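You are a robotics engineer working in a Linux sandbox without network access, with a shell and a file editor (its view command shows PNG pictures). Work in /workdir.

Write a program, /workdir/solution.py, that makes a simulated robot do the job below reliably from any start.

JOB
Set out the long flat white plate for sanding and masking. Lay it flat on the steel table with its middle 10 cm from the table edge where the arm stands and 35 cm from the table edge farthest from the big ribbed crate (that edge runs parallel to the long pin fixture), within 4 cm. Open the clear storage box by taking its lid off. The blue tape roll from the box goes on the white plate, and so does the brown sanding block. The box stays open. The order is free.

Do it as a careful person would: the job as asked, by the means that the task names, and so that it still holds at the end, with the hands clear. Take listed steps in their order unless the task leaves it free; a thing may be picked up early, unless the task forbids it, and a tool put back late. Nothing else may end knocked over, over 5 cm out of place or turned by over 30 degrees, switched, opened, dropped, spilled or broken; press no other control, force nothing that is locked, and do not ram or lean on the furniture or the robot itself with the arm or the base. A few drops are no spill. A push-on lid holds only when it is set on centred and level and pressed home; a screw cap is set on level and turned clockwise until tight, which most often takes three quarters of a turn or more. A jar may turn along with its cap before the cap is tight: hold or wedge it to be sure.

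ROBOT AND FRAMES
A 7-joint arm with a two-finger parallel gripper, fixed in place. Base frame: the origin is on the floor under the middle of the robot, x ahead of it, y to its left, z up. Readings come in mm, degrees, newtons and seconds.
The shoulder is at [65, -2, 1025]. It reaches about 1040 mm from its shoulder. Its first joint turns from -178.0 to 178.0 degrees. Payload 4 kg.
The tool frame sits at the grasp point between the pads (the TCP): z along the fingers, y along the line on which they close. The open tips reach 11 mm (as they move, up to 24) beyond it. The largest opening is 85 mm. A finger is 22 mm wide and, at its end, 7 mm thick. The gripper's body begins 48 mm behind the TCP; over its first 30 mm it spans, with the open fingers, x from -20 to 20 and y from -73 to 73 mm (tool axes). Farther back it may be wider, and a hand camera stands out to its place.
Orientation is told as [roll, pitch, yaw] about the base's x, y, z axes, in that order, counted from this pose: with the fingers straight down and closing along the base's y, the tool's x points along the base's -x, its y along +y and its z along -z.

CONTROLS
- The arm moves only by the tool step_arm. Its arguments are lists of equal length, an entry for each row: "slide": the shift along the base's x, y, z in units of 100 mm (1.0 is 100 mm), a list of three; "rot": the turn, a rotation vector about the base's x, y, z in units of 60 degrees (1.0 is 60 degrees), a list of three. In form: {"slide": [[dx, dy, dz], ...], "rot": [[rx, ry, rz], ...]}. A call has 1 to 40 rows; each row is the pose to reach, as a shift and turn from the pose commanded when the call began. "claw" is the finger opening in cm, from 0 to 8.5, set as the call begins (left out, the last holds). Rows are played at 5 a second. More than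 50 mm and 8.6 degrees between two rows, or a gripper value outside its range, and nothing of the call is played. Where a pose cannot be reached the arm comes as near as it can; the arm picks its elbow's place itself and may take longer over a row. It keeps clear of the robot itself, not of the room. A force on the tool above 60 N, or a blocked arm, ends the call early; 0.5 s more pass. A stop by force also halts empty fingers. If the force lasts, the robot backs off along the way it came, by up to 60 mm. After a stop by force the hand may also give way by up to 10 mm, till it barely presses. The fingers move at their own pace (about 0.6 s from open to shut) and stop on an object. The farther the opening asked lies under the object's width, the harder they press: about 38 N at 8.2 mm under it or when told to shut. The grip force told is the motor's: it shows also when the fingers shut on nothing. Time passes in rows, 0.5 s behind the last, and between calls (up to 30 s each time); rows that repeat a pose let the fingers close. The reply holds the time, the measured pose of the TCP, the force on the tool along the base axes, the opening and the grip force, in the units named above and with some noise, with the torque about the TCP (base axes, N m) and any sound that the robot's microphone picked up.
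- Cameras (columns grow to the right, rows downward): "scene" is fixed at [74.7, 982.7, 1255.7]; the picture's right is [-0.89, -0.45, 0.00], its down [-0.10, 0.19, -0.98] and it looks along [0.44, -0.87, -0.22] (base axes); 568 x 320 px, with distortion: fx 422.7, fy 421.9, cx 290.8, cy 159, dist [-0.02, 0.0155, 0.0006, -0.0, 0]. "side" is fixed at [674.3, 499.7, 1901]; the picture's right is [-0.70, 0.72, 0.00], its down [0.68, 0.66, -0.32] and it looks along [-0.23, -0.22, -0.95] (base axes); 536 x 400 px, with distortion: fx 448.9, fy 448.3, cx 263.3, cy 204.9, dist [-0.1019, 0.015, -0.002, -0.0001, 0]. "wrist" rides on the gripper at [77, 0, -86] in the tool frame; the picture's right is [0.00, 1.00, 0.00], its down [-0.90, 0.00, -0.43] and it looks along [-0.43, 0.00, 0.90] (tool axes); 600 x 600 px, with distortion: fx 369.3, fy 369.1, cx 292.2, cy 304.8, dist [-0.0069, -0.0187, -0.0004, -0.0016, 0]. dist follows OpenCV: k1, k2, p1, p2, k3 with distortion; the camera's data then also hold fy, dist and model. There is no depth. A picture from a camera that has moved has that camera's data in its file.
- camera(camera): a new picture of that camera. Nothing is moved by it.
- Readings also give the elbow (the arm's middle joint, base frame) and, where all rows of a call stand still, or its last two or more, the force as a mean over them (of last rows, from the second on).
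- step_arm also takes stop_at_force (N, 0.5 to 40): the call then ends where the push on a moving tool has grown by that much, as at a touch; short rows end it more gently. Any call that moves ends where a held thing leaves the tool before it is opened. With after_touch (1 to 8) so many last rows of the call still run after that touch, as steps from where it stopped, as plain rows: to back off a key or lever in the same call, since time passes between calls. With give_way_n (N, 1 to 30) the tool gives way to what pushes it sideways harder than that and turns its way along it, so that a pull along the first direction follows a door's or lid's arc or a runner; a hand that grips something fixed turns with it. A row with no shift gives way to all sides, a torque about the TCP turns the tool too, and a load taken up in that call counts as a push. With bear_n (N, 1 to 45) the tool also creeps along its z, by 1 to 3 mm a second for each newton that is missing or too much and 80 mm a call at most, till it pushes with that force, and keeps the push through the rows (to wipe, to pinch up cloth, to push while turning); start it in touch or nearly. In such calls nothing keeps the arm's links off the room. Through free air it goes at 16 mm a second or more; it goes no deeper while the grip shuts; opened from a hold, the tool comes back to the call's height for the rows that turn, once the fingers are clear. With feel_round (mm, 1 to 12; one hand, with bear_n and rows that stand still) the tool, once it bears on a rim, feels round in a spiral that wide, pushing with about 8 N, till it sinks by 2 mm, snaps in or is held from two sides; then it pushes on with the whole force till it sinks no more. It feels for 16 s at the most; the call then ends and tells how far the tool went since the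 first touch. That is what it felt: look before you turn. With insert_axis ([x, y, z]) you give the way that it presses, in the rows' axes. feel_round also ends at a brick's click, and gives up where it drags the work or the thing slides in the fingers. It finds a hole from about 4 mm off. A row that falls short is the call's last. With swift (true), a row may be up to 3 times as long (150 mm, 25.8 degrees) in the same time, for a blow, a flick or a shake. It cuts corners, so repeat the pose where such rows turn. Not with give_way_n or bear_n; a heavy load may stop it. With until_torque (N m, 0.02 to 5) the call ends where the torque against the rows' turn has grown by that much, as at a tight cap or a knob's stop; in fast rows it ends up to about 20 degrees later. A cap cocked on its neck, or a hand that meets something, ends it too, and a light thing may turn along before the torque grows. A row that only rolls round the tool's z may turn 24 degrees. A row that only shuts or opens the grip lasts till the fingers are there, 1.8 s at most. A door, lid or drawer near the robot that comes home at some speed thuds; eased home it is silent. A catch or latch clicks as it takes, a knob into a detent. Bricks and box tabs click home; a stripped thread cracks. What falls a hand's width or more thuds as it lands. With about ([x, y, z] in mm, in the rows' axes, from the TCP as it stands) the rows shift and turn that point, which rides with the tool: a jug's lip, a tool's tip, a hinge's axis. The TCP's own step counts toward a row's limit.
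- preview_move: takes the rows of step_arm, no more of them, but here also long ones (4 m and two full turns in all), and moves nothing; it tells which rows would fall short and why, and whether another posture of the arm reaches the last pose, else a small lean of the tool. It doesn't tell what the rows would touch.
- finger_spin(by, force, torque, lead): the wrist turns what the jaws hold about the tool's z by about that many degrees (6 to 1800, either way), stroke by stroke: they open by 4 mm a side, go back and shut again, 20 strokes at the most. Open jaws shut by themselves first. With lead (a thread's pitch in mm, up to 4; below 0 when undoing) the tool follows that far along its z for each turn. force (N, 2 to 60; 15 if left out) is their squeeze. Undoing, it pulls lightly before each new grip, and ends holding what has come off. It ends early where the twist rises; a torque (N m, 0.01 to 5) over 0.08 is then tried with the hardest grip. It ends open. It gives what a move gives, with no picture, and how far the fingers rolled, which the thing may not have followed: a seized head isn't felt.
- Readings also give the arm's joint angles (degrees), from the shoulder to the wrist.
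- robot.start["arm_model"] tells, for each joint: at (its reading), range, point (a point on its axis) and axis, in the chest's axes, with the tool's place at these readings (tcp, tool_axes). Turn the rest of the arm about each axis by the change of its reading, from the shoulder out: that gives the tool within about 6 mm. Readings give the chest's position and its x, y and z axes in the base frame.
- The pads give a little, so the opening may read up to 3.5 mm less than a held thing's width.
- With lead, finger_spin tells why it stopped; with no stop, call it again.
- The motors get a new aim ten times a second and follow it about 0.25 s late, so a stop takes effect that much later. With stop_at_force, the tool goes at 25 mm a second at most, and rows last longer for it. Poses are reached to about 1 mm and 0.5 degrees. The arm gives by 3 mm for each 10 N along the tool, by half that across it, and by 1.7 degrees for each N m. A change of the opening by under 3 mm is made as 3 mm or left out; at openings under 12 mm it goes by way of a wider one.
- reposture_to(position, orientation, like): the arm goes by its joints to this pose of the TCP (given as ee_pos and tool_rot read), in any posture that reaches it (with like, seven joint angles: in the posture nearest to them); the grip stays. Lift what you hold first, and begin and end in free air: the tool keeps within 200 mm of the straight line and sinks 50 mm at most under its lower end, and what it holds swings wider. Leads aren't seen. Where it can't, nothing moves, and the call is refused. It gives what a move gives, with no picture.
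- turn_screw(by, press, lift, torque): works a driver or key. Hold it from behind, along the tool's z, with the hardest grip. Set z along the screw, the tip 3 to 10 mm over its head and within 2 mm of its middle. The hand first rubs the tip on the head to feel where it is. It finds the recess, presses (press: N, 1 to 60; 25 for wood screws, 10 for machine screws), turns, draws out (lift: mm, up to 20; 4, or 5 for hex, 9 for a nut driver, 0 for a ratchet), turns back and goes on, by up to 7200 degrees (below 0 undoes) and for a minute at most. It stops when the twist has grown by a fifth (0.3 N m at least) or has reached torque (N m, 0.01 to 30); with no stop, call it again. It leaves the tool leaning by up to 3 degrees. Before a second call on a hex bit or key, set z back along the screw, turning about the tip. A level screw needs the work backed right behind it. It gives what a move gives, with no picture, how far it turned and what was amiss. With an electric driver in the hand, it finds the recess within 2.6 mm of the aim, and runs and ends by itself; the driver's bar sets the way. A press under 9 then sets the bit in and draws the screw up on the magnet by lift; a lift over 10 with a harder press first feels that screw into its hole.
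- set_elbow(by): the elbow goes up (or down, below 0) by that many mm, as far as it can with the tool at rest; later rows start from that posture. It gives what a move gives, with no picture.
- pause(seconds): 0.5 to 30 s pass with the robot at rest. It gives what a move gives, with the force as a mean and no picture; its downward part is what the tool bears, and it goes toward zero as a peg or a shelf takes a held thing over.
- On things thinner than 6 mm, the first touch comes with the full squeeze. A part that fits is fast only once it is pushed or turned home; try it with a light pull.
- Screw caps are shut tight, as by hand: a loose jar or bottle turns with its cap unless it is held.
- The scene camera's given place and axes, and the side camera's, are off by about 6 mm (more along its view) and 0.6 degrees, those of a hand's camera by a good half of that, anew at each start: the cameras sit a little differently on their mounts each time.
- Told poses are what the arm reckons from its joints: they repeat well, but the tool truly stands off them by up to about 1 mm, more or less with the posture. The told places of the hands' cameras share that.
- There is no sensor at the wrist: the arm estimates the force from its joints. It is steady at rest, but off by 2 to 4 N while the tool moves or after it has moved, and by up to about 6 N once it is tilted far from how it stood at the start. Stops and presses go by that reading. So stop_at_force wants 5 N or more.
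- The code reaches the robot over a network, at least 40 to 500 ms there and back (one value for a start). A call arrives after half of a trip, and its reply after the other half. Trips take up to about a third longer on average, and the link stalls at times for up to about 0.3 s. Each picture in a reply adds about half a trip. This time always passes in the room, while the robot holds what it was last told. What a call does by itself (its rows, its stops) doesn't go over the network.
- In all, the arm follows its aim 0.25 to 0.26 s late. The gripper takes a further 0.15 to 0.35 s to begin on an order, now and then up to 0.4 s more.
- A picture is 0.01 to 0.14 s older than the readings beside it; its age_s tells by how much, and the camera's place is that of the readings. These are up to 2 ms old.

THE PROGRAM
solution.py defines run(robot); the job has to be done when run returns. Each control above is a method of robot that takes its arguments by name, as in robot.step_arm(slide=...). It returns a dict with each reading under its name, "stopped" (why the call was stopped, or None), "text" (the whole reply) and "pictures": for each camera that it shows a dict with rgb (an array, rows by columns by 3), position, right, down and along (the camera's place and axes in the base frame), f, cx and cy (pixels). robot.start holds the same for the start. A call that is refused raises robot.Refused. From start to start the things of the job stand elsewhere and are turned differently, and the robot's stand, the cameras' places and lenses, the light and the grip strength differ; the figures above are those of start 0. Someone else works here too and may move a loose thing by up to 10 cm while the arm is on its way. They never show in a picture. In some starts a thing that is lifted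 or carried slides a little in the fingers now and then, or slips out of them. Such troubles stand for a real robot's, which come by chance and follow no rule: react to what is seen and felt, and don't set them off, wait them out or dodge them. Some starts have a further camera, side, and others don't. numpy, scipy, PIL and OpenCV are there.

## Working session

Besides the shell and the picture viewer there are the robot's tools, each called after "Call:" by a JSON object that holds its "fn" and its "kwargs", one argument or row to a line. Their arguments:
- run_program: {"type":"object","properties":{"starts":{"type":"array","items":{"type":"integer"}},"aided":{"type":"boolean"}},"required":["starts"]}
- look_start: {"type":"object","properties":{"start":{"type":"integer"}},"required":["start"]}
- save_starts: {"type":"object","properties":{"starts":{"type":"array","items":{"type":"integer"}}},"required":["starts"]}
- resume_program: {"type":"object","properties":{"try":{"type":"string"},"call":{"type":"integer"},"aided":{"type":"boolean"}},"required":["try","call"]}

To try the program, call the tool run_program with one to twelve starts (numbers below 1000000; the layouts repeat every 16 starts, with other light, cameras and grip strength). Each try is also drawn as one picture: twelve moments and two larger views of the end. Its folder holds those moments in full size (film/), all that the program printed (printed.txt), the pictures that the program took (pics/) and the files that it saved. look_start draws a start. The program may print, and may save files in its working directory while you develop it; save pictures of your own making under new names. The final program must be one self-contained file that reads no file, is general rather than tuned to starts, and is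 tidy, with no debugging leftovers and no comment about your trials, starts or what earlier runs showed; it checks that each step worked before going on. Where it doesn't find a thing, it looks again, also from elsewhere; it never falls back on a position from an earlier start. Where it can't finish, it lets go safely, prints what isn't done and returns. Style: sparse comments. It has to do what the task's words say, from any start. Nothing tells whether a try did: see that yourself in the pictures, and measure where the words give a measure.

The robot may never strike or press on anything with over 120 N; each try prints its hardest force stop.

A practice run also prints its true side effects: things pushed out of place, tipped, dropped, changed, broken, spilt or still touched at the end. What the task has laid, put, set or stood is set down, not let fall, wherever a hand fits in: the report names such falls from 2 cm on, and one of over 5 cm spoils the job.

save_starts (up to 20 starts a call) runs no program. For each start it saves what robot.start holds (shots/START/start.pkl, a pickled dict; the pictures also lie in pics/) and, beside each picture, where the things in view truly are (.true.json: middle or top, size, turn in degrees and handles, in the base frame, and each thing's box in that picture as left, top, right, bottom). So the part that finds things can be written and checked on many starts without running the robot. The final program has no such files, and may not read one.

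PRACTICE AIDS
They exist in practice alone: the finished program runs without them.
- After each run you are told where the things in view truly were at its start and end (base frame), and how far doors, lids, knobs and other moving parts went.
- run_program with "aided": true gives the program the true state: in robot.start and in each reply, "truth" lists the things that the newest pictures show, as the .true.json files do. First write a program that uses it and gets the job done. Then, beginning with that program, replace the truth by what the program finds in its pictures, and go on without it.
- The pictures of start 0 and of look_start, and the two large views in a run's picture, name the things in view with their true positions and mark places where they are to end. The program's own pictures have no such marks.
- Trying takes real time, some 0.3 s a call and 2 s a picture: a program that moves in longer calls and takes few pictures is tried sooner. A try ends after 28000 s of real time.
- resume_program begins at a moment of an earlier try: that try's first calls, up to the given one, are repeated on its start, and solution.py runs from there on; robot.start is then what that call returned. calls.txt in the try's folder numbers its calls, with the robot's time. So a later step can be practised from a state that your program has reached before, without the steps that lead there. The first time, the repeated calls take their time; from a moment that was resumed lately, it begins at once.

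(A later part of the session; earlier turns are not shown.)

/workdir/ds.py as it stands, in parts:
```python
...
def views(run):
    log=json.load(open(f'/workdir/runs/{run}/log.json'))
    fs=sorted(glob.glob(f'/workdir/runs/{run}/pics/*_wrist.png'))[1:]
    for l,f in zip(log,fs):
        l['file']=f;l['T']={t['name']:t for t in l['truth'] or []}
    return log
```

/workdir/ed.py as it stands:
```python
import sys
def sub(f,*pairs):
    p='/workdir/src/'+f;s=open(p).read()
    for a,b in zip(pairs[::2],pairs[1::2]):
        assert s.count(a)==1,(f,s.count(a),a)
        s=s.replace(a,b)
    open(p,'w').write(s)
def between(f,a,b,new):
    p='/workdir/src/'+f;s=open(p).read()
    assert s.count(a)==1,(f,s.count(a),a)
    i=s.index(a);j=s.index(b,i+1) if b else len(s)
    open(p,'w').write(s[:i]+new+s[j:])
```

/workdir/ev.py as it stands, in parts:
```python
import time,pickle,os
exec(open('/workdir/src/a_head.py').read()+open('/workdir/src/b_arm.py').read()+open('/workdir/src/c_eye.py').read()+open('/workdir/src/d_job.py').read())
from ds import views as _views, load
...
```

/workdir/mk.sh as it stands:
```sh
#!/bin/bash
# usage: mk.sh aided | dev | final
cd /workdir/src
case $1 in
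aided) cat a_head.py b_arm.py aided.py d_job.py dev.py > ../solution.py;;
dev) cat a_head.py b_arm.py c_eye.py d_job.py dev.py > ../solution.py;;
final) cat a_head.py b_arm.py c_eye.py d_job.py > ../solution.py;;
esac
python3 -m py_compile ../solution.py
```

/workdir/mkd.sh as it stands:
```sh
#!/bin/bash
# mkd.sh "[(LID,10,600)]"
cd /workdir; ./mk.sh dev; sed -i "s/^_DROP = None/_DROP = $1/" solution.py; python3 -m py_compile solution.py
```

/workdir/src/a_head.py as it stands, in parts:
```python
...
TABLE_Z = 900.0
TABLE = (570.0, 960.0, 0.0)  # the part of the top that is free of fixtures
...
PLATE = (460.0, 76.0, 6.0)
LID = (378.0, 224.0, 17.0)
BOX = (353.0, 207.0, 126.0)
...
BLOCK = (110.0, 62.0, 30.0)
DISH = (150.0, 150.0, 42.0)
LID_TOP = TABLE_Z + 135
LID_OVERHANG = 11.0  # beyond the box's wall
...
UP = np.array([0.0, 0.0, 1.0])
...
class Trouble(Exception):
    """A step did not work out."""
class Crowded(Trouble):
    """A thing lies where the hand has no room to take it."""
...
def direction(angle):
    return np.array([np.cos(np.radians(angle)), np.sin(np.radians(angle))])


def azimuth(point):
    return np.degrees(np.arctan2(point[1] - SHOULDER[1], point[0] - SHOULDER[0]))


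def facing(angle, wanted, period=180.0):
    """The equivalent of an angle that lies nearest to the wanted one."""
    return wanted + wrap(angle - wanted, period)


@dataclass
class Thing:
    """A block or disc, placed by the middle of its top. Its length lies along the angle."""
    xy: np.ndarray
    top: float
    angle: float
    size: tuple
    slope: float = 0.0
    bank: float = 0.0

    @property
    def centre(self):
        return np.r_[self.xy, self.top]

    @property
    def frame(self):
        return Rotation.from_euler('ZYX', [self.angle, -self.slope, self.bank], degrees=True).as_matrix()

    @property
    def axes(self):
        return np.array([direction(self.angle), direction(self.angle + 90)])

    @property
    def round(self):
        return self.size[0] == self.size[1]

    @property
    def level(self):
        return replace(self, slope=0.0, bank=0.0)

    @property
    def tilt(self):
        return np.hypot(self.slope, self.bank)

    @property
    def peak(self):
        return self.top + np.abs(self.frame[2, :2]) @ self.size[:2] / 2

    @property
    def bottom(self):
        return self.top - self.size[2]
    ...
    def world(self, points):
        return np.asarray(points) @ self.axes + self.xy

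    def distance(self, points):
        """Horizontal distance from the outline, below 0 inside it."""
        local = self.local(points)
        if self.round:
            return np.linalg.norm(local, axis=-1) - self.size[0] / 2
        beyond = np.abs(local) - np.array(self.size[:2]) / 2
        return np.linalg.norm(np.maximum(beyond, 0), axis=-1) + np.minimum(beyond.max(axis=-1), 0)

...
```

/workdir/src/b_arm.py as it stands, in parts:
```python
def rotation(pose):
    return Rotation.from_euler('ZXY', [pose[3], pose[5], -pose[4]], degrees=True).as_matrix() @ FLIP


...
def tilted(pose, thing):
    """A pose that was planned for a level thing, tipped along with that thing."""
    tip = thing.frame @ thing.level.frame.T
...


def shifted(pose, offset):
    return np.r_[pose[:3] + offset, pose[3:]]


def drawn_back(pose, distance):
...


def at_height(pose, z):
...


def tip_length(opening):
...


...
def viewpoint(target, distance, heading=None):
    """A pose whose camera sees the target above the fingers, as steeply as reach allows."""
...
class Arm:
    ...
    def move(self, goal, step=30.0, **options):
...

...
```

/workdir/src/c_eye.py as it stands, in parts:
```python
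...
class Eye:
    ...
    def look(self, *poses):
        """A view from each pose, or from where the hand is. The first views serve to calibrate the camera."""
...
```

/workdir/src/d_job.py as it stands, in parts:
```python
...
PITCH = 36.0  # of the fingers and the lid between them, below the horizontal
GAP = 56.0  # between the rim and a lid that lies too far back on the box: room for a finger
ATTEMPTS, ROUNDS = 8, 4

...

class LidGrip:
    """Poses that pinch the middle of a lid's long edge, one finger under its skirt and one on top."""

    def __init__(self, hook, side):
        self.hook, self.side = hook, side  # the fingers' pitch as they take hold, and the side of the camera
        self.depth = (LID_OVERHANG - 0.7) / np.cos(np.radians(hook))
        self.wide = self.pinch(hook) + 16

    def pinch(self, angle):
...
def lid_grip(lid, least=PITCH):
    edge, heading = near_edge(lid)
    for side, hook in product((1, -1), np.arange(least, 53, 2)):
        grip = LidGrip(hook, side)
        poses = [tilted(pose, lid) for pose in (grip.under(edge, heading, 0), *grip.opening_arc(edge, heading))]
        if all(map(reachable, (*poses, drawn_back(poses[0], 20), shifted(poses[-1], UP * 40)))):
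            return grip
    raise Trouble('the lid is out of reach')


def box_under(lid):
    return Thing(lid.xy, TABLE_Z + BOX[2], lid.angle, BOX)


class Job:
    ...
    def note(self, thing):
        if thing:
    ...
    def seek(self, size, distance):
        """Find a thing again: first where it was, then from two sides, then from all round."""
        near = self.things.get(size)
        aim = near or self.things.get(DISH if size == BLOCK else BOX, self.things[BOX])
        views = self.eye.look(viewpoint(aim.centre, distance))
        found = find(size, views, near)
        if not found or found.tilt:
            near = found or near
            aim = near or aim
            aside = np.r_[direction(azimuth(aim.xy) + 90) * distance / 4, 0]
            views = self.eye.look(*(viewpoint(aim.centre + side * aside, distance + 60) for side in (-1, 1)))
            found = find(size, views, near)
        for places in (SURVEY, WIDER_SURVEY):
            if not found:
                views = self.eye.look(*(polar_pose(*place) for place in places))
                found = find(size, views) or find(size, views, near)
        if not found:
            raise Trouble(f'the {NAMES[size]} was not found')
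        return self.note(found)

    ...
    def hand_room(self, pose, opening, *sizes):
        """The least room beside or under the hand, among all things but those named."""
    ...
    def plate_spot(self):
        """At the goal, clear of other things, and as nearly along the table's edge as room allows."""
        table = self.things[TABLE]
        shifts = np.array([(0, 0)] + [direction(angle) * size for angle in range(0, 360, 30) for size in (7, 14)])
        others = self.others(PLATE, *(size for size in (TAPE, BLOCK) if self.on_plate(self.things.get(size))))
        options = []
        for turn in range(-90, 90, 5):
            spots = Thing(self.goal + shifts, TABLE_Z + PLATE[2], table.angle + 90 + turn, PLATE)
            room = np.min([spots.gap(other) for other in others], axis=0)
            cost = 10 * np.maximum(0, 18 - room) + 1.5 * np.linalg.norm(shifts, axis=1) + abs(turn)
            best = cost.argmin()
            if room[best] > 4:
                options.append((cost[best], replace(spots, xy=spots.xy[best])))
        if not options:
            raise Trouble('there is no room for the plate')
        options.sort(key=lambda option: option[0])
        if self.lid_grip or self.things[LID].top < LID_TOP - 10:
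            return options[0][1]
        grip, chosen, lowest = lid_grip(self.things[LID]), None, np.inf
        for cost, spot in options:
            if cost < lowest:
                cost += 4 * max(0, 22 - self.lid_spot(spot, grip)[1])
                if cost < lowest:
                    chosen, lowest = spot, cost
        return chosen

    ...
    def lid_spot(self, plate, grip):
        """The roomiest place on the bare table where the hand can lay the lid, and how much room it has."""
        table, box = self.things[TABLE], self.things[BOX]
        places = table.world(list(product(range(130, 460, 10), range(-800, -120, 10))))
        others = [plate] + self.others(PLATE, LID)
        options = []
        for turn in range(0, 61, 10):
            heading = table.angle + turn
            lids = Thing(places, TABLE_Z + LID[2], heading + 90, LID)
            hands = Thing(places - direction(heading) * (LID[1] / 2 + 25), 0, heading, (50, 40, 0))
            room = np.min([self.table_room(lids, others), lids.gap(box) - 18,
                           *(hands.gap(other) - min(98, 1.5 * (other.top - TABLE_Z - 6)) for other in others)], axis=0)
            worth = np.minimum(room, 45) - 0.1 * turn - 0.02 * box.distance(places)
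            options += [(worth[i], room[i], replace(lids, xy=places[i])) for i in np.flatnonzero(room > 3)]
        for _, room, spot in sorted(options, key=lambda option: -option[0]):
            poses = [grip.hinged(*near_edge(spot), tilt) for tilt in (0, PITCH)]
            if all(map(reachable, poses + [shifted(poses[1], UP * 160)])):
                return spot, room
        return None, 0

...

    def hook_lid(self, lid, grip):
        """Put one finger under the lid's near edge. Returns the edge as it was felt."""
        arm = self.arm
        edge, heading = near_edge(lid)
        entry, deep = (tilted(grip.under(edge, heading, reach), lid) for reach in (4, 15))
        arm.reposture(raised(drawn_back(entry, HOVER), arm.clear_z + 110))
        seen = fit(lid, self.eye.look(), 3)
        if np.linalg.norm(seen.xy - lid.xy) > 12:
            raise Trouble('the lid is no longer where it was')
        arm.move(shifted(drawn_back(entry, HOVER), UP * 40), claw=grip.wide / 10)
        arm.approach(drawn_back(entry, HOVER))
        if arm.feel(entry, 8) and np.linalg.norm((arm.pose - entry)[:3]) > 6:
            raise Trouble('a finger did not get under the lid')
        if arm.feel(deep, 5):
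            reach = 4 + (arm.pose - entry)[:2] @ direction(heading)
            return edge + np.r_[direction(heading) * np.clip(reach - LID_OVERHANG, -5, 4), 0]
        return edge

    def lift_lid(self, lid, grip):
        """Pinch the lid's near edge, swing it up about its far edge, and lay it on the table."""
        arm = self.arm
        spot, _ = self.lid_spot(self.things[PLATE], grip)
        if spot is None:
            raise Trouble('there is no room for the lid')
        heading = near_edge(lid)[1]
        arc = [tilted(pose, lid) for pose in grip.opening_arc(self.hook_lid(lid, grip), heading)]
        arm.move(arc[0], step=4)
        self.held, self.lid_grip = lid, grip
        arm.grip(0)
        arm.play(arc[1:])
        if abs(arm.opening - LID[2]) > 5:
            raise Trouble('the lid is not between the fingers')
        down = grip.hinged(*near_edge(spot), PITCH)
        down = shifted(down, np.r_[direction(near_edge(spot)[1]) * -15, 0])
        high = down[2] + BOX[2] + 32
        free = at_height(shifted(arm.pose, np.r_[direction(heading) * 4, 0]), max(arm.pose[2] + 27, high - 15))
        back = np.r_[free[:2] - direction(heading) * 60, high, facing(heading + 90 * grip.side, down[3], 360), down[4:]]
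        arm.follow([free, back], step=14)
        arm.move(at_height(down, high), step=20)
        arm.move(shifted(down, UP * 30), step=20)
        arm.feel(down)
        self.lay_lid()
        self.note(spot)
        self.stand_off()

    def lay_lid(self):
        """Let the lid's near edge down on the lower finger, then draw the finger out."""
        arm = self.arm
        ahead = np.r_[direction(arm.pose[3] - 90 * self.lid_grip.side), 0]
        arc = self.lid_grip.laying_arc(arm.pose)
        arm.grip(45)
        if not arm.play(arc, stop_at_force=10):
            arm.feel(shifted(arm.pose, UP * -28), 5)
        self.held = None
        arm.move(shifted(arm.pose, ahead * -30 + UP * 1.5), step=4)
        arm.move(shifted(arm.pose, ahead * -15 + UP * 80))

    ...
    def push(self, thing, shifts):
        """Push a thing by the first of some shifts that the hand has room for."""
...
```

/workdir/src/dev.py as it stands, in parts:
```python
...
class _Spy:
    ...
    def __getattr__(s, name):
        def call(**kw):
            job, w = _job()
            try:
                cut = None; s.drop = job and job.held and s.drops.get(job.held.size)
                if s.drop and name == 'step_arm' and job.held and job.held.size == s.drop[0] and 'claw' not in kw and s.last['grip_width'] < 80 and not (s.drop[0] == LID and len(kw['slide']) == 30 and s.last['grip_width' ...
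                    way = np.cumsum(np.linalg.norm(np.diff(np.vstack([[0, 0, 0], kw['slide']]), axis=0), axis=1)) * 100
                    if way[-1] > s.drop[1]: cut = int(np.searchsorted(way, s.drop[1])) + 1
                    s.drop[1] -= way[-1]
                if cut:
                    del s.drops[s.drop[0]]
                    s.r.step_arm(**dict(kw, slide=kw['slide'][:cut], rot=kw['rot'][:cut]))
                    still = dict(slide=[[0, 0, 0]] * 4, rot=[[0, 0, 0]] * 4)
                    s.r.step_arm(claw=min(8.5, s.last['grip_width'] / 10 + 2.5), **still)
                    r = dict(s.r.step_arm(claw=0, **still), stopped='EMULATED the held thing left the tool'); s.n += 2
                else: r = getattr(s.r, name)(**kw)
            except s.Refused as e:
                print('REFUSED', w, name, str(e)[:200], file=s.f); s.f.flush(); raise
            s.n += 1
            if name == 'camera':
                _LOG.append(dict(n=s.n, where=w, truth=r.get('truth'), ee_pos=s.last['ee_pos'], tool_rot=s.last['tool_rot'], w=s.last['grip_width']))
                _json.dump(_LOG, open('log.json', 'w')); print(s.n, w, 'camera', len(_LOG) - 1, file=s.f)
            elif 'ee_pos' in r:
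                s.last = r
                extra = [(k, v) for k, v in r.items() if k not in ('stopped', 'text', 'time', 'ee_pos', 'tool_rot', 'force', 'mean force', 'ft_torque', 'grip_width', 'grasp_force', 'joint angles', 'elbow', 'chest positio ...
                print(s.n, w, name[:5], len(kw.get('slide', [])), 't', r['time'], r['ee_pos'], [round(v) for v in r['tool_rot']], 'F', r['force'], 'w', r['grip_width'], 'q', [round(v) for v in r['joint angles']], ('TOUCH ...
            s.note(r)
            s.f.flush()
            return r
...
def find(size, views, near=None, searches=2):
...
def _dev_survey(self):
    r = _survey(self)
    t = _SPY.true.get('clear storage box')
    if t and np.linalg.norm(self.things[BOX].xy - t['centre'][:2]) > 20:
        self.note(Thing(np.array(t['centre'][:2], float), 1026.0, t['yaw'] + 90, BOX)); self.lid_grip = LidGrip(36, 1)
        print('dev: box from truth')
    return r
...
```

View /workdir/v/pv.png

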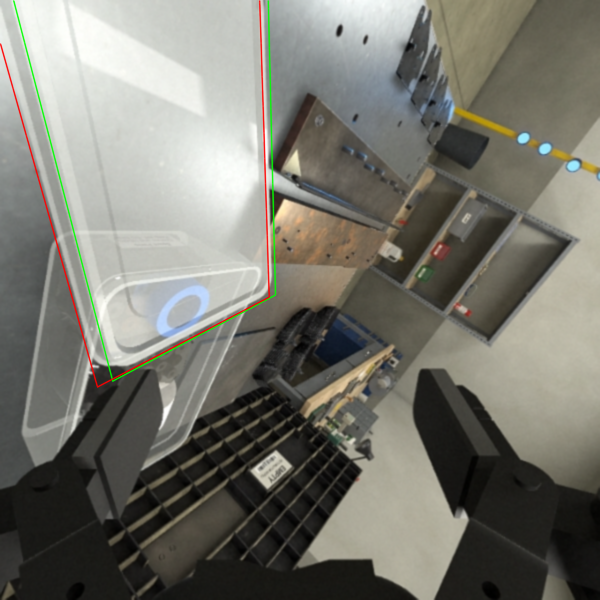

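```bash
cd /workdir && cat > e7.py <<'EOF'
from ed import *
f = 'd_job.py'
between(f, 'class LidGrip:', 'def box_under(', '''@dataclass
class LidGrip:
    """Poses that pinch a lid's long edge, one finger under its skirt and one on top."""
    hook: float  # between the fingers and the lid as they take hold
    side: int  # of the camera
    along: float = 0.0  # from the middle of the edge
    slack: float = 0.0

    def __post_init__(self):
        self.reach = LID_OVERHANG + self.slack
        self.depth = (self.reach - 0.7) / np.cos(np.radians(self.hook))
        self.wide = self.pinch(self.hook) + 16 + 1.5 * self.slack

    def pinch(self, angle):
        """The opening at which the pads meet a lid that lies at an angle to them."""
        cosine, sine = direction(angle)
        return (LID[2] + self.depth * sine) / cosine

    def pose(self, tip, heading, pitch, opening):
        """The pose that puts the tip of the lower pad at a point, the fingers pointing along the heading."""
        pose = np.r_[tip + np.r_[direction(heading + 90) * self.along, 0], heading + 90 * self.side, 0,
                     (pitch - 90) * self.side]
        return drawn_back(shifted(pose, rotation(pose)[:, 1] * self.side * opening / 2), tip_length(opening))

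    def under(self, edge, heading, reach):
        """The open hand, its lower fingertip so far beyond the edge and a little below it."""
        drop = self.depth * np.sin(np.radians(self.hook)) + 3.5 + 0.7 * self.slack
        return self.pose(edge + np.r_[direction(heading) * reach, -drop], heading, self.hook, self.wide)

    def hinged(self, edge, heading, tilt, hinge=(LID[1], 0), pitch=PITCH, opening=None):
        """The pose at the edge of a lid that is tilted about a hinge, given as (ahead, above) of that edge."""
        cosine, sine = direction(tilt)
        forward = hinge[0] * (1 - cosine) - hinge[1] * sine + self.depth * direction(pitch)[0]
        upward = hinge[1] * (1 - cosine) + hinge[0] * sine - self.depth * direction(pitch)[1]
        return self.pose(edge + np.r_[direction(heading) * forward, upward], heading, pitch,
                         opening or self.pinch(pitch - tilt))

    def opening_arc(self, edge, heading):
        """Swings the lid up about its far edge until it lies in line with the fingers."""
        ahead, end = np.r_[direction(heading), 0], min(self.hook, PITCH)
        return [self.hinged(edge + ahead * 6 * tilt / PITCH, heading, tilt, (LID[1] - 9, 8),
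                            np.interp(tilt, (5, end), (self.hook, end)))
                for tilt in np.r_[0, 0.3, 0.6, 1, 1.5, 2, 3, 4, 5, np.linspace(6, end, int(end / 1.6))]]

    def laying_arc(self, pose):
        """From a pose at which the lid's far edge has come down."""
        heading = pose[3] - 90 * self.side
        ahead = np.r_[direction(heading), 0]
        edge = (pose - self.hinged(np.zeros(3), heading, PITCH))[:3]
        return [self.hinged(edge + ahead * 20 * (1 - tilt / PITCH), heading, tilt, opening=45)
                for tilt in np.linspace(PITCH - 4.5, 5.5, 14)]


def near_edge(lid):
    """The bottom middle of the long edge that faces the robot, and the heading from there across the lid."""
    heading = facing(lid.angle + 90, azimuth(lid.xy))
    return np.r_[lid.xy - direction(heading) * LID[1] / 2, lid.bottom], heading


''')
sub(f,
"if self.lid_grip or self.things[LID].top < LID_TOP - 10:", "if self.lid_grip or self.things[LID].top < LID_TOP - 10:",
"grip, chosen, lowest = lid_grip(self.things[LID]), None, np.inf", "grip, chosen, lowest = self.choose_lid_grip(self.things[LID]), None, np.inf",
"hands = Thing(places - direction(heading) * (LID[1] / 2 + 25), 0, heading, (50, 40, 0))",
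"hands = Thing(lids.world([grip.along, LID[1] / 2 + 25]), 0, heading, (50, 40, 0))",
'''    def hook_lid(self, lid, grip):
''', '''    def choose_lid_grip(self, lid, least=PITCH):
        """The flattest grip within reach: mid-edge, or on a leaning lid as near to there as the hand has room."""
        edge, heading = near_edge(lid)
        downhill = np.degrees(np.arcsin(lid.frame[:2, 2] @ direction(heading)))
        leaning = lid.tilt > LEANING
        places = sorted(range(-160, 161, 20), key=abs) if leaning else [0]
        for along, side, hook in product(places, (1, -1), np.arange(max(least - downhill, 6), 53 - downhill, 2)):
            grip = LidGrip(hook, side, along, 10 * leaning)
            deep, *arc = (tilted(pose, lid) for pose in (grip.under(edge, heading, grip.reach),
                                                         *grip.opening_arc(edge, heading)))
            if (all(map(reachable, (deep, drawn_back(deep, 30), *arc, shifted(arc[-1], UP * 40)))) and
                    (not leaning or deep[2] > TABLE_Z + 70 and self.hand_room(deep, grip.wide, LID) > 4)):
                return grip
        raise Crowded('the hand cannot get at the lid')

    def hook_lid(self, lid, grip):
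''',
"for reach in (4, 15))", "for reach in (4, grip.reach + 4))",
'''        if np.linalg.norm(seen.xy - lid.xy) > 12:
            raise Trouble('the lid is''', '''        if np.linalg.norm(seen.xy - lid.xy) > 22:
            raise Trouble('the lid is''',
'''            reach = 4 + (arm.pose - entry)[:2] @ direction(heading)
            return edge + np.r_[direction(heading) * np.clip(reach - LID_OVERHANG, -5, 4), 0]
''', '''            reach = max(6, 4 + (arm.pose - entry)[:3] @ (deep - entry)[:3] / grip.reach)
            return edge + np.r_[direction(heading) * min(reach - grip.reach, 4), 0]
''',
'''        arm.move(at_height(down, high), step=20)
        arm.move(shifted(down, UP * 30), step=20)
''', '''        arm.move(at_height(down, high), step=45)
        arm.move(shifted(down, UP * 30))
''',
"arm.move(shifted(arm.pose, ahead * -30 + UP * 1.5), step=4)", "arm.move(shifted(arm.pose, ahead * -(self.lid_grip.reach + 19) + UP * 1.5), step=4)",
'''        edge, heading = near_edge(lid)
        overhang = self.things[BOX].distance(edge)
        if overhang > 3:
            return self.lift_lid(lid, lid_grip(lid))
        if overhang < 5 - GAP:
            return self.lift_lid(lid, lid_grip(lid, 50))
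        return self.push(lid, [direction(heading) * (GAP + 5 + overhang)])
''', '''        edge, heading = near_edge(lid)
        overhang = self.things[BOX].distance(edge)
        if lid.tilt > LEANING or overhang > 3:
            try:
                return self.lift_lid(lid, self.choose_lid_grip(lid))
            except Crowded:
                if self.things[BOX].distance(lid.xy) > 40:  # it leans against the outside of the box
                    return True
                raise
        if overhang < 5 - GAP:
            return self.lift_lid(lid, self.choose_lid_grip(lid, 50))
        return self.push(lid, [direction(heading) * (GAP + 5 + overhang)])
''',
'''ATTEMPTS, ROUNDS''', '''LEANING = 12.0  # the tilt beyond which the lid no longer lies on the rim
ATTEMPTS, ROUNDS''',
'''            views = self.eye.look(*(viewpoint(aim.centre + side * aside, distance + 60) for side in (-1, 1)))
            found = find(size, views, near)
''', '''            views += self.eye.look(*(viewpoint(aim.centre + side * aside, distance + 60) for side in (-1, 1)))
            found = find(size, views, near) or find(size, views[1:], near)
''')
sub('dev.py', "LidGrip(36, 1)", "LidGrip(36, 1)")
EOF
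python3 e7.py && cat > t12.py <<'EOF'
exec(open('ev.py').read())
class R: start={}
A=lambda *a:np.array(a,float)
cases={0:((642,211,240,850),(675,432,999,-108,-10,33)),28:((642,220,240,950),(619,499,985,-94,0,31)),1:((642,237,240,900),(622,487,984,-85,0,32)),10:((760,135,290,900),(703,362,1008,-125,-18,17)),6:((642,125,240,850),(626,448,984,-115,0,31)),3:((686,185,240,950),(674,425,998,-91,-5,30)),16:((642,211,240,850),(570,508,990,-160,-21,2))}
for k,((x,y,ex,ey),(lx,ly,lz,yaw,sl,bk)) in cases.items():
    j=Job(R())
    for t in (Thing(A(ex,ey),900,0,TABLE),Thing(A(x-22,y-5),1041,0,PLATE),Thing(A(x,y),1035,96,LID),Thing(A(x,y),1026,96,BOX),Thing(A(x-282,y+15),942,0,DISH),Thing(A(x-282,y+15),948,0,BLOCK)): j.note(t)
    g0=j.choose_lid_grip(j.things[LID]);j.note(j.plate_spot())
    best=None
    for a in (yaw+90,):
        for b in (bk,-bk):
            for s in (sl,-sl):
                L=Thing(A(lx,ly),lz,a,LID,s,b)
                if best is None or L.frame[1,2]>best.frame[1,2]+1e-6: best=L
    L=j.note(best);t0=time.process_time()
    try:
        g=j.choose_lid_grip(L);sp,room=j.lid_spot(j.things[PLATE],g)
        print(k,g0,g,'normal',L.frame[:,2].round(2),'deep',tilted(g.under(*near_edge(L),g.reach),L).round(),sp and sp.xy,round(room),round(time.process_time()-t0,1))
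    except Trouble as e: print(k,e)
EOF
python3 t12.py | sed 's/np.float64//g; s/LidGrip//g'
```

```text
0 (hook=(36.0), side=1, along=0, slack=np.int64(0)) (hook=(6.0), side=1, along=0, slack=np.int64(10)) normal [0.03 0.56 0.83] deep [ 637.  347. 1055.  174.  -16.  -50.] [620. 620.] 18 0.0
28 (hook=(36.0), side=1, along=0, slack=np.int64(0)) (hook=(6.0), side=1, along=120, slack=np.int64(10)) normal [0.04 0.51 0.86] deep [ 493.  413. 1039.  176.   -0.  -53.] [600. 640.] 9 2.3
1 (hook=(36.0), side=1, along=0, slack=np.int64(0)) (hook=(6.0), side=-1, along=0, slack=np.int64(10)) normal [-0.05  0.53  0.85] deep [ 630.  394. 1039.    5.    0.   52.] [560. 650.] 31 0.1
10 (hook=(46.0), side=1, along=0, slack=np.int64(0)) (hook=(18.999999999999996), side=1, along=40, slack=np.int64(10)) normal [-0.07  0.41  0.91] deep [ 610.  310. 1022.  168.  -29.  -50.] [660. 560.] 46 1.4
6 (hook=(46.0), side=1, along=0, slack=np.int64(0)) (hook=(6.0), side=1, along=60, slack=np.int64(10)) normal [0.22 0.47 0.86] deep [ 532.  388. 1038.  155.   -0.  -53.] [610. 560.] 45 1.0
3 (hook=(36.0), side=1, along=0, slack=np.int64(0)) (hook=(6.0), side=-1, along=0, slack=np.int64(10)) normal [-0.07  0.5   0.86] deep [ 668.  330. 1050.    6.    8.   54.] [590. 610.] 45 0.1
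16 (hook=(36.0), side=1, along=0, slack=np.int64(0)) (hook=(34.0), side=1, along=0, slack=np.int64(10)) normal [-0.09  0.35  0.93] deep [490. 478. 989. 136. -33. -49.] [620. 620.] 18 0.1
```

```bash
cd /workdir && ./mkd.sh "[(LID,200,400)]" && awk 'length>120{print FILENAME": "FNR": "length}' src/[abcd]_*.py
```

```text
(no output)
```

Call:
{"fn": "run_program", "kwargs": {
  "starts": [0,1,3,6,10,16,28,5],
  "aided": true
}}

```text
start 0: the program ran to its end; ended at 347 s after 150 calls; force stops 0; side effects: none; picture: runs/032_start0/film.png
truly, at the start (base frame, mm): flat white plate middle [620.0, 206.0, 1038.0], turned 180.0 degrees; bare table strip top [370.0, 245.0, 900.0], turned 180.0 degrees; clear storage box middle [642.0, 211.0, 963.0], turned -174.0 degrees; tape roll middle [651.0, 319.0, 990.0], turned 180.0 degrees; sanding block middle [360.0, 226.0, 933.0], turned 180.0 degrees; steel parts dish middle [360.0, 226.0, 921.0], turned 180.0 degrees
truly, at the end (base frame, mm): flat white plate middle [344.0, 500.0, 903.0], turned -115.0 degrees; bare table strip top [370.0, 245.0, 900.0], turned 180.0 degrees; clear storage box middle [644.0, 211.0, 963.0], turned -174.0 degrees; tape roll middle [371.0, 553.0, 918.0], turned -177.0 degrees; sanding block middle [315.0, 432.0, 921.0], turned -116.0 degrees; steel parts dish middle [360.0, 226.0, 921.0], turned 180.0 degrees; sealed pack of bushes middle [632.0, 318.0, 941.0], turned -174.0 degrees; sealed pack of bushes middle [644.0, 211.0, 947.0], turned -174.0 degrees
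Interrupted: EMULATED the held thing left the tool
Done.

start 1: the program ran to its end; ended at 359 s after 150 calls; force stops 0; side effects: none; picture: runs/032_start1/film.png
truly, at the start (base frame, mm): flat white plate middle [620.0, 232.0, 1038.0], turned 180.0 degrees; bare table strip top [370.0, 295.0, 900.0], turned 180.0 degrees; clear storage box middle [642.0, 237.0, 963.0], turned -174.0 degrees; tape roll middle [651.0, 345.0, 990.0], turned 180.0 degrees; sanding block middle [360.0, 252.0, 933.0], turned 180.0 degrees
truly, at the end (base frame, mm): flat white plate middle [344.0, 546.0, 903.0], turned -60.0 degrees; bare table strip top [370.0, 295.0, 900.0], turned 180.0 degrees; clear storage box middle [643.0, 237.0, 963.0], turned -174.0 degrees; tape roll middle [316.0, 594.0, 918.0], turned -175.0 degrees; sanding block middle [383.0, 479.0, 921.0], turned -60.0 degrees; steel parts dish middle [360.0, 252.0, 921.0], turned 180.0 degrees; sealed pack of bushes middle [631.0, 344.0, 941.0], turned -174.0 degrees; sealed pack of bushes middle [644.0, 237.0, 947.0], turned -174.0 degrees; storage box lid middle [582.0, 684.0, 908.0], turned -142.0 degrees
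Interrupted: EMULATED the held thing left the tool
Done.

start 3: the program ran to its end; ended at 400 s after 156 calls; force stops 0; side effects: none; picture: runs/032_start3/film.png
truly, at the start (base frame, mm): flat white plate middle [664.0, 180.0, 1038.0], turned 180.0 degrees; bare table strip top [370.0, 345.0, 900.0], turned 180.0 degrees; clear storage box middle [686.0, 185.0, 963.0], turned -174.0 degrees; tape roll middle [695.0, 293.0, 990.0], turned 180.0 degrees; sanding block middle [404.0, 200.0, 933.0], turned 180.0 degrees; steel parts dish middle [404.0, 200.0, 921.0], turned 180.0 degrees; storage box lid middle [686.0, 185.0, 1026.0], turned -174.0 degrees; label roll middle [720.0, 104.0, 960.0], turned -174.0 degrees
truly, at the end (base frame, mm): flat white plate middle [342.0, 598.0, 903.0], turned -90.0 degrees; bare table strip top [370.0, 345.0, 900.0], turned 180.0 degrees; clear storage box middle [688.0, 185.0, 963.0], turned -174.0 degrees; tape roll middle [342.0, 654.0, 918.0], turned -170.0 degrees; sanding block middle [342.0, 522.0, 921.0], turned -90.0 degrees; steel parts dish middle [404.0, 200.0, 921.0], turned 180.0 degrees; storage box lid middle [603.0, 626.0, 908.0], turned -175.0 degrees; sealed pack of bushes middle [676.0, 292.0, 941.0], turned -174.0 degrees
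Interrupted: EMULATED the held thing left the tool
Done.

start 6: the program ran to its end; ended at 326 s after 150 calls; force stops 0; side effects: none; picture: runs/032_start6/film.png
truly, at the start (base frame, mm): flat white plate middle [620.0, 120.0, 1038.0], turned 180.0 degrees; bare table strip top [370.0, 245.0, 900.0], turned 180.0 degrees; clear storage box middle [642.0, 125.0, 963.0], turned -174.0 degrees; tape roll middle [651.0, 233.0, 990.0], turned 180.0 degrees; sanding block middle [360.0, 140.0, 933.0], turned 180.0 degrees; steel parts dish middle [360.0, 140.0, 921.0], turned 180.0 degrees; storage box lid middle [642.0, 125.0, 1026.0], turned -174.0 degrees; sealed pack of bushes middle [631.0, 232.0, 941.0], turned -174.0 degrees; sealed pack of bushes middle [642.0, 125.0, 947.0], turned -174.0 degrees; label roll middle [676.0, 44.0, 960.0], turned -174.0 degrees
truly, at the end (base frame, mm): flat white plate middle [340.0, 501.0, 903.0], turned -90.0 degrees; bare table strip top [370.0, 245.0, 900.0], turned 180.0 degrees; clear storage box middle [643.0, 125.0, 963.0], turned -174.0 degrees; tape roll middle [339.0, 559.0, 918.0], turned -173.0 degrees; sanding block middle [339.0, 427.0, 921.0], turned -90.0 degrees; steel parts dish middle [360.0, 140.0, 921.0], turned -180.0 degrees; sealed pack of bushes middle [631.0, 231.0, 941.0], turned -174.0 degrees; storage box lid middle [639.0, 570.0, 908.0], turned 180.0 degrees
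Interrupted: EMULATED the held thing left the tool
Done.

start 10: the program ran to its end; ended at 365 s after 150 calls; force stops 0; side effects: none; picture: runs/032_start10/film.png
truly, at the start (base frame, mm): flat white plate middle [738.0, 130.0, 1038.0], turned 180.0 degrees; bare table strip top [420.0, 295.0, 900.0], turned 180.0 degrees; clear storage box middle [760.0, 135.0, 963.0], turned -174.0 degrees; tape roll middle [769.0, 243.0, 990.0], turned 180.0 degrees; sanding block middle [478.0, 150.0, 933.0], turned 180.0 degrees; steel parts dish middle [478.0, 150.0, 921.0], turned 180.0 degrees; storage box lid middle [760.0, 135.0, 1026.0], turned -174.0 degrees
truly, at the end (base frame, mm): flat white plate middle [391.0, 550.0, 903.0], turned -90.0 degrees; bare table strip top [420.0, 295.0, 900.0], turned 180.0 degrees; clear storage box middle [762.0, 135.0, 963.0], turned -174.0 degrees; tape roll middle [391.0, 607.0, 918.0], turned -176.0 degrees; sanding block middle [391.0, 474.0, 921.0], turned -90.0 degrees; steel parts dish middle [478.0, 150.0, 921.0], turned 180.0 degrees; storage box lid middle [684.0, 569.0, 908.0], turned -169.0 degrees
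Interrupted: EMULATED the held thing left the tool
Done.

start 16: the program ran to its end; ended at 394 s after 202 calls; force stops 0; side effects: none; picture: runs/032_start16/film.png
truly, at the start (base frame, mm): flat white plate middle [620.0, 206.0, 1038.0], turned 180.0 degrees; bare table strip top [370.0, 245.0, 900.0], turned 180.0 degrees; clear storage box middle [642.0, 211.0, 963.0], turned -174.0 degrees; tape roll middle [651.0, 319.0, 990.0], turned 180.0 degrees; sanding block middle [360.0, 226.0, 933.0], turned 180.0 degrees; steel parts dish middle [360.0, 226.0, 921.0], turned 180.0 degrees
truly, at the end (base frame, mm): flat white plate middle [340.0, 500.0, 903.0], turned -115.0 degrees; bare table strip top [370.0, 245.0, 900.0], turned 180.0 degrees; clear storage box middle [642.0, 211.0, 963.0], turned -174.0 degrees; tape roll middle [364.0, 553.0, 918.0], turned 169.0 degrees; sanding block middle [309.0, 432.0, 921.0], turned -116.0 degrees; steel parts dish middle [360.0, 226.0, 921.0], turned 180.0 degrees; sealed pack of bushes middle [631.0, 318.0, 941.0], turned -174.0 degrees; sealed pack of bushes middle [643.0, 211.0, 947.0], turned -174.0 degrees
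Interrupted: stopped in row 25: the held thing left the tool; the commanded pose is now the measured one
Interrupted: EMULATED the held thing left the tool
Interrupted: stopped in row 13: the held thing left the tool; the commanded pose is now the measured one
Done.

start 28: the program ran to its end; ended at 341 s after 150 calls; force stops 0; side effects: none; picture: runs/032_start28/film.png
truly, at the start (base frame, mm): flat white plate middle [620.0, 215.0, 1038.0], turned -180.0 degrees; bare table strip top [370.0, 345.0, 900.0], turned 180.0 degrees; clear storage box middle [642.0, 220.0, 963.0], turned -174.0 degrees; tape roll middle [651.0, 329.0, 990.0], turned -180.0 degrees; sanding block middle [360.0, 235.0, 933.0], turned -180.0 degrees; steel parts dish middle [360.0, 235.0, 921.0], turned -180.0 degrees; storage box lid middle [642.0, 220.0, 1026.0], turned -174.0 degrees; label roll middle [676.0, 139.0, 960.0], turned -174.0 degrees; sealed pack of bushes middle [642.0, 220.0, 947.0], turned -174.0 degrees
truly, at the end (base frame, mm): flat white plate middle [344.0, 600.0, 903.0], turned -91.0 degrees; bare table strip top [370.0, 345.0, 900.0], turned 180.0 degrees; clear storage box middle [644.0, 220.0, 963.0], turned -174.0 degrees; tape roll middle [346.0, 658.0, 918.0], turned -171.0 degrees; sanding block middle [345.0, 525.0, 921.0], turned -91.0 degrees; steel parts dish middle [360.0, 235.0, 921.0], turned -180.0 degrees; sealed pack of bushes middle [632.0, 327.0, 941.0], turned -174.0 degrees; storage box lid middle [603.0, 679.0, 908.0], turned -155.0 degrees; sealed pack of bushes middle [644.0, 220.0, 947.0], turned -174.0 degrees
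Interrupted: EMULATED the held thing left the tool
Done.

start 5: the program ran to its end; ended at 373 s after 150 calls; force stops 0; side effects: none; picture: runs/032_start5/film.png
truly, at the start (base frame, mm): flat white plate middle [638.0, 130.0, 1038.0], turned 180.0 degrees; bare table strip top [420.0, 295.0, 900.0], turned 180.0 degrees; clear storage box middle [660.0, 135.0, 963.0], turned -174.0 degrees; tape roll middle [669.0, 243.0, 990.0], turned 180.0 degrees; sanding block middle [378.0, 150.0, 933.0], turned 180.0 degrees; steel parts dish middle [378.0, 150.0, 921.0], turned 180.0 degrees; storage box lid middle [660.0, 135.0, 1026.0], turned -174.0 degrees; sealed pack of bushes middle [660.0, 135.0, 947.0], turned -174.0 degrees; label roll middle [694.0, 54.0, 960.0], turned -174.0 degrees; sealed pack of bushes middle [649.0, 242.0, 941.0], turned -174.0 degrees
truly, at the end (base frame, mm): flat white plate middle [394.0, 552.0, 903.0], turned -90.0 degrees; bare table strip top [420.0, 295.0, 900.0], turned 180.0 degrees; clear storage box middle [661.0, 134.0, 963.0], turned -174.0 degrees; tape roll middle [396.0, 610.0, 918.0], turned -176.0 degrees; sanding block middle [396.0, 478.0, 921.0], turned -90.0 degrees; steel parts dish middle [378.0, 150.0, 921.0], turned 180.0 degrees; storage box lid middle [661.0, 576.0, 908.0], turned -168.0 degrees; sealed pack of bushes middle [649.0, 241.0, 941.0], turned -174.0 degrees
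Interrupted: EMULATED the held thing left the tool
Done.
```

```bash
cd /workdir && for s in 0 1 3 6 10 28 5 16; do echo "== $s"; awk '/left the tool/{p=1} p' runs/032_start$s/trace.txt | grep -E "left the|TRUE storage|FIND lid|hook_lid.*TOUCH|lift_lid.*TOUCH" | sed -E 's/ q \[[^]]*\]//; s/ F \[[^]]*\]//; s/EMULATED.*/EMU/; s/: the held.*//; s/storage box //; s/\.0//g; s/^ +//; s/, /,/g; s/step_ //' | awk '!/TRUE/{print; n=0} /TRUE/{ if (n++<1) print; last=$0} END{print last}' | cut -c1-90 | head -14; done
```

```text
== 0
55 lift_lid:1049 12 t 123.4 [530.9,401.5,1203] [54,0,-82] w 0 EMU
TRUE lid (640,442,994) -109 32
FIND lid 1 641,441,1009 a168 s-10 b28 q0.70 err 1,-5,7 tilt -2 66.2s
FIND lid 3 641,441,1008 a168 s-9 b28 q0.68 err 2,-5,7 tilt -3 85.9s
TRUE lid (639,447,1002) -110 39
FIND lid 1 651,631,918 a101 s0 b0 q0.84 err 4,1,2 tilt 0 0.4s
FIND lid 1 650,631,919 a101 s0 b0 q0.87 err 3,1,3 tilt 0 0.3s
TRUE lid (647,630,908) -170 0
== 1
55 lift_lid:1049 12 t 129.3 [494.9,426.7,1202.8] [54,0,-82] w 0 EMU
TRUE lid (611,527,971) -95 35
FIND lid 1 614,524,981 a176 s1 b32 q0.68 err 2,-8,3 tilt -3 62.7s
FIND lid 3 614,524,981 a175 s1 b32 q0.70 err 2,-7,3 tilt -3 80.6s
TRUE lid (610,527,971) -95 33
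FIND lid 1 583,683,917 a128 s0 b0 q0.92 err 1,-1,1 tilt 0 0.2s
FIND lid 1 583,683,917 a128 s0 b0 q0.90 err 1,-1,1 tilt 0 0.4s
TRUE lid (582,684,908) -142 0
== 3
55 lift_lid:1049 12 t 141.6 [546.8,385.6,1203.3] [54,0,-82] w 0 EMU
TRUE lid (626,425,989) -111 29
FIND lid 1 627,422,997 a165 s-9 b23 q0.74 err 1,-7,0 tilt -5 64.4s
FIND lid 3 627,428,997 a165 s-11 b26 q0.76 err 1,-1,0 tilt -1 83.2s
TRUE lid (620,433,1004) -110 41
FIND lid 1 605,625,917 a94 s0 b0 q0.93 err 2,-1,0 tilt 0 0.8s
FIND lid 1 605,625,917 a94 s0 b0 q0.92 err 2,-1,0 tilt 0 0.2s
TRUE lid (603,626,908) -175 0
== 6
55 lift_lid:1049 13 t 128.5 [534.5,404.4,1201.5] [54,0,-88] w 0 EMU
TRUE lid (573,415,981) -159 21
FIND lid 1 572,419,990 a113 s-20 b6 q0.77 err -1,1,1 tilt -1 57.3s
FIND lid 3 572,419,991 a113 s-20 b6 q0.83 err -1,1,2 tilt -0 3.1s
TRUE lid (575,417,984) -160 21
FIND lid 1 638,570,919 a90 s0 b0 q0.87 err -1,0,2 tilt 0 2s
FIND lid 1 638,571,919 a90 s0 b0 q0.87 err -1,1,2 tilt 0 0.2s
TRUE lid (639,570,908) 180 0
== 10
55 lift_lid:1049 13 t 130.2 [598.3,324.7,1202.2] [54,0,-87] w 0 EMU
TRUE lid (687,381,989) -114 28
FIND lid 1 689,379,994 a162 s-10 b20 q0.77 err 2,-6,-2 tilt -5 59.8s
FIND lid 3 683,379,1000 a161 s-12 b22 q0.77 err -4,-5,3 tilt -3 82.6s
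TRUE lid (682,393,1003) -113 39
FIND lid 1 684,568,918 a101 s0 b0 q0.90 err -0,-1,1 tilt 0 0.3s
FIND lid 1 684,568,918 a101 s0 b0 q0.87 err 0,-1,1 tilt 0 0.8s
TRUE lid (684,569,908) -169 0
== 28
55 lift_lid:1049 12 t 122.3 [517.6,467.5,1203.6] [54,0,-76] w 0 EMU
TRUE lid (564,470,991) -135 24
FIND lid 1 565,472,996 a140 s-18 b14 q0.74 err 2,-1,-3 tilt -1 55.3s
FIND lid 3 564,473,1001 a140 s-18 b16 q0.75 err 0,-0,2 tilt 0 74.8s
TRUE lid (565,472,993) -135 25
FIND lid 1 605,679,919 a115 s0 b0 q0.89 err 2,0,3 tilt 0 0.3s
FIND lid 1 605,679,919 a115 s0 b0 q0.86 err 2,0,3 tilt 0 0.7s
TRUE lid (603,679,908) -155 0
== 5
55 lift_lid:1049 12 t 135.9 [555.2,383.3,1202] [54,0,-82] w 0 EMU
TRUE lid (615,415,988) -147 23
FIND lid 1 616,419,994 a128 s-18 b13 q0.72 err 1,1,-2 tilt -1 62.7s
FIND lid 3 616,419,997 a128 s-19 b13 q0.82 err 1,1,1 tilt -0 84.1s
TRUE lid (616,416,990) -147 23
FIND lid 1 663,577,918 a102 s0 b0 q0.89 err 2,1,2 tilt 0 0.4s
FIND lid 1 663,577,918 a102 s0 b0 q0.91 err 2,1,2 tilt 0 0.6s
TRUE lid (661,576,908) -168 0
== 16
51 lift_lid:1040 30 t 112.5 [554.2,204.2,1132.8] [54,0,-84] w 0 stopped in row 25
TRUE lid (674,215,1026) -174 0
FIND lid 1 675,218,1035 a96 s0 b0 q0.93 err 1,3,0 tilt 0 0.3s
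TRUE lid (713,217,1026) -175 0
FIND lid 1 713,220,1035 a95 s0 b0 q0.89 err -0,3,1 tilt 0 0.9s
TRUE lid (715,218,1026) -175 0
85 lift_lid:1049 11 t 179.5 [558.4,429.6,1201.6] [54,0,-82] w 0 EMU
TRUE lid (646,536,974) 179 21
FIND lid 1 645,535,990 a90 s-19 b1 q0.86 err -1,-4,8 tilt -2 7.7s
FIND lid 3 645,542,984 a89 s-20 b0 q0.87 err -1,3,2 tilt -1 4s
TRUE lid (649,538,977) 179 20
FIND lid 1 633,640,918 a104 s0 b0 q0.90 err -1,3,1 tilt 0 1.3s
139 transfer:983 13 t 289.7 [362.2,550.9,952.9] [0,16,-119] w 35.6 stopped in row 13
FIND lid 1 634,640,918 a104 s0 b0 q0.89 err -0,3,1 tilt 0 0.4s
```

View /workdir/runs/032_start16/film.png

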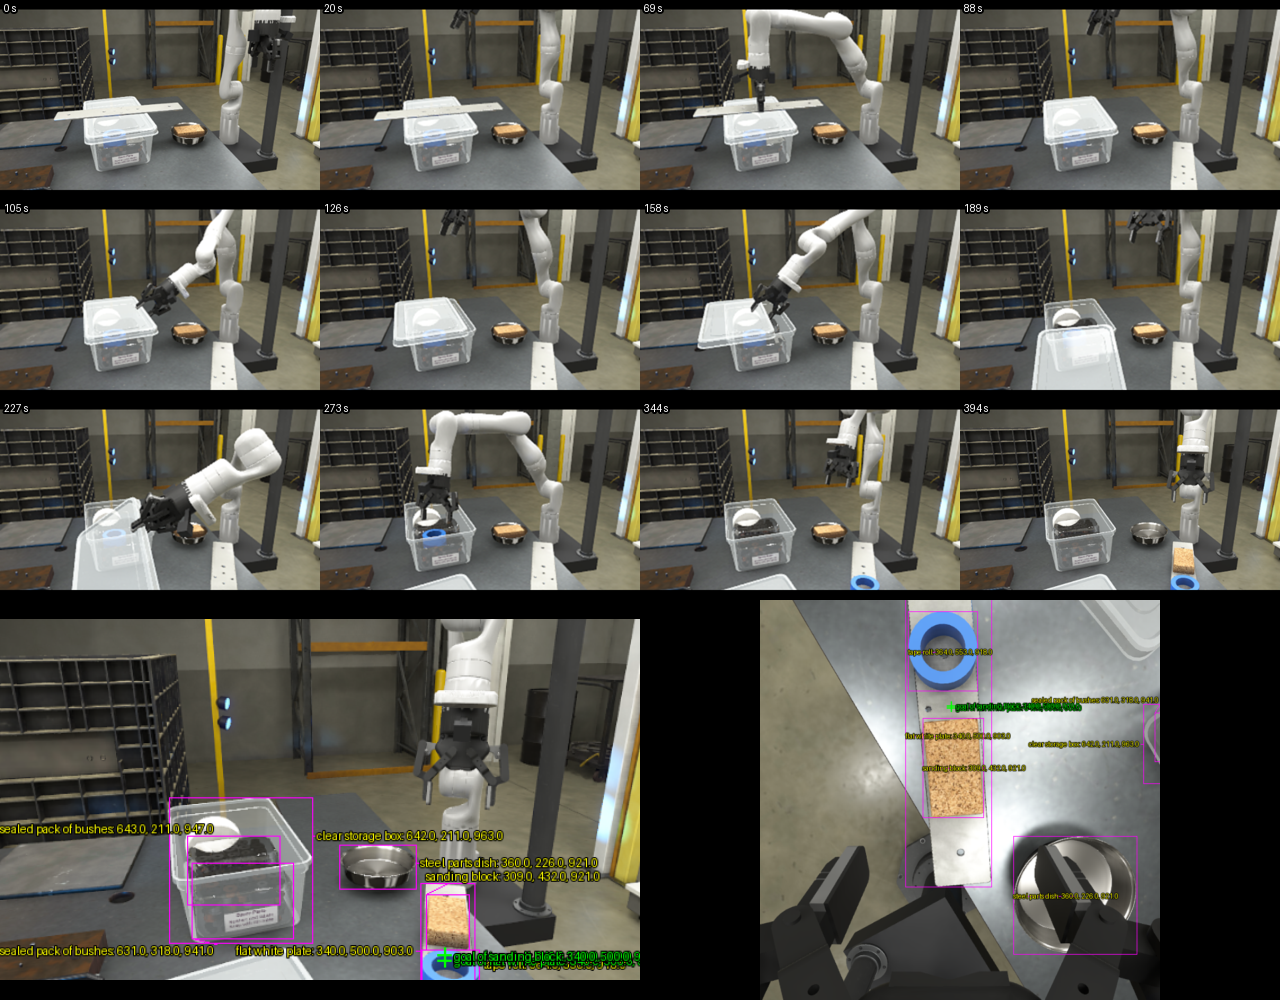

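```bash
cd /workdir && cat > e8.py <<'EOF'
from ed import *
between('dev.py', "                    s.r.step_arm(**dict(kw, slide=kw['slide'][:cut]", "                    r = dict(s.r.step_arm(claw=0", '''                    cut = max(1, cut - 2)
                    s.r.step_arm(**dict(kw, slide=kw['slide'][:cut], rot=kw['rot'][:cut]))
                    still = dict(slide=[[0, 0, 0]] * 4, rot=[[0, 0, 0]] * 4)
                    rest = list(range(cut, min(cut + 4, len(kw['slide'])))) or [cut - 1]
                    R = lambda v: Rotation.from_rotvec(np.multiply(v, 60), degrees=True)
                    s.r.step_arm(claw=min(8.5, s.last['grip_width'] / 10 + 1.2), slide=[np.subtract(kw['slide'][i], kw['slide'][cut - 1]).tolist() for i in rest],
                                 rot=[((R(kw['rot'][i]) * R(kw['rot'][cut - 1]).inv()).as_rotvec(degrees=True) / 60).tolist() for i in rest],
                                 **{k: v for k, v in kw.items() if k == 'stop_at_force'})
''')
EOF
python3 e8.py && ./mkd.sh "[(PLATE,60,500),(LID,20,600),(BLOCK,30,330)]"
```

```text
(no output)
```

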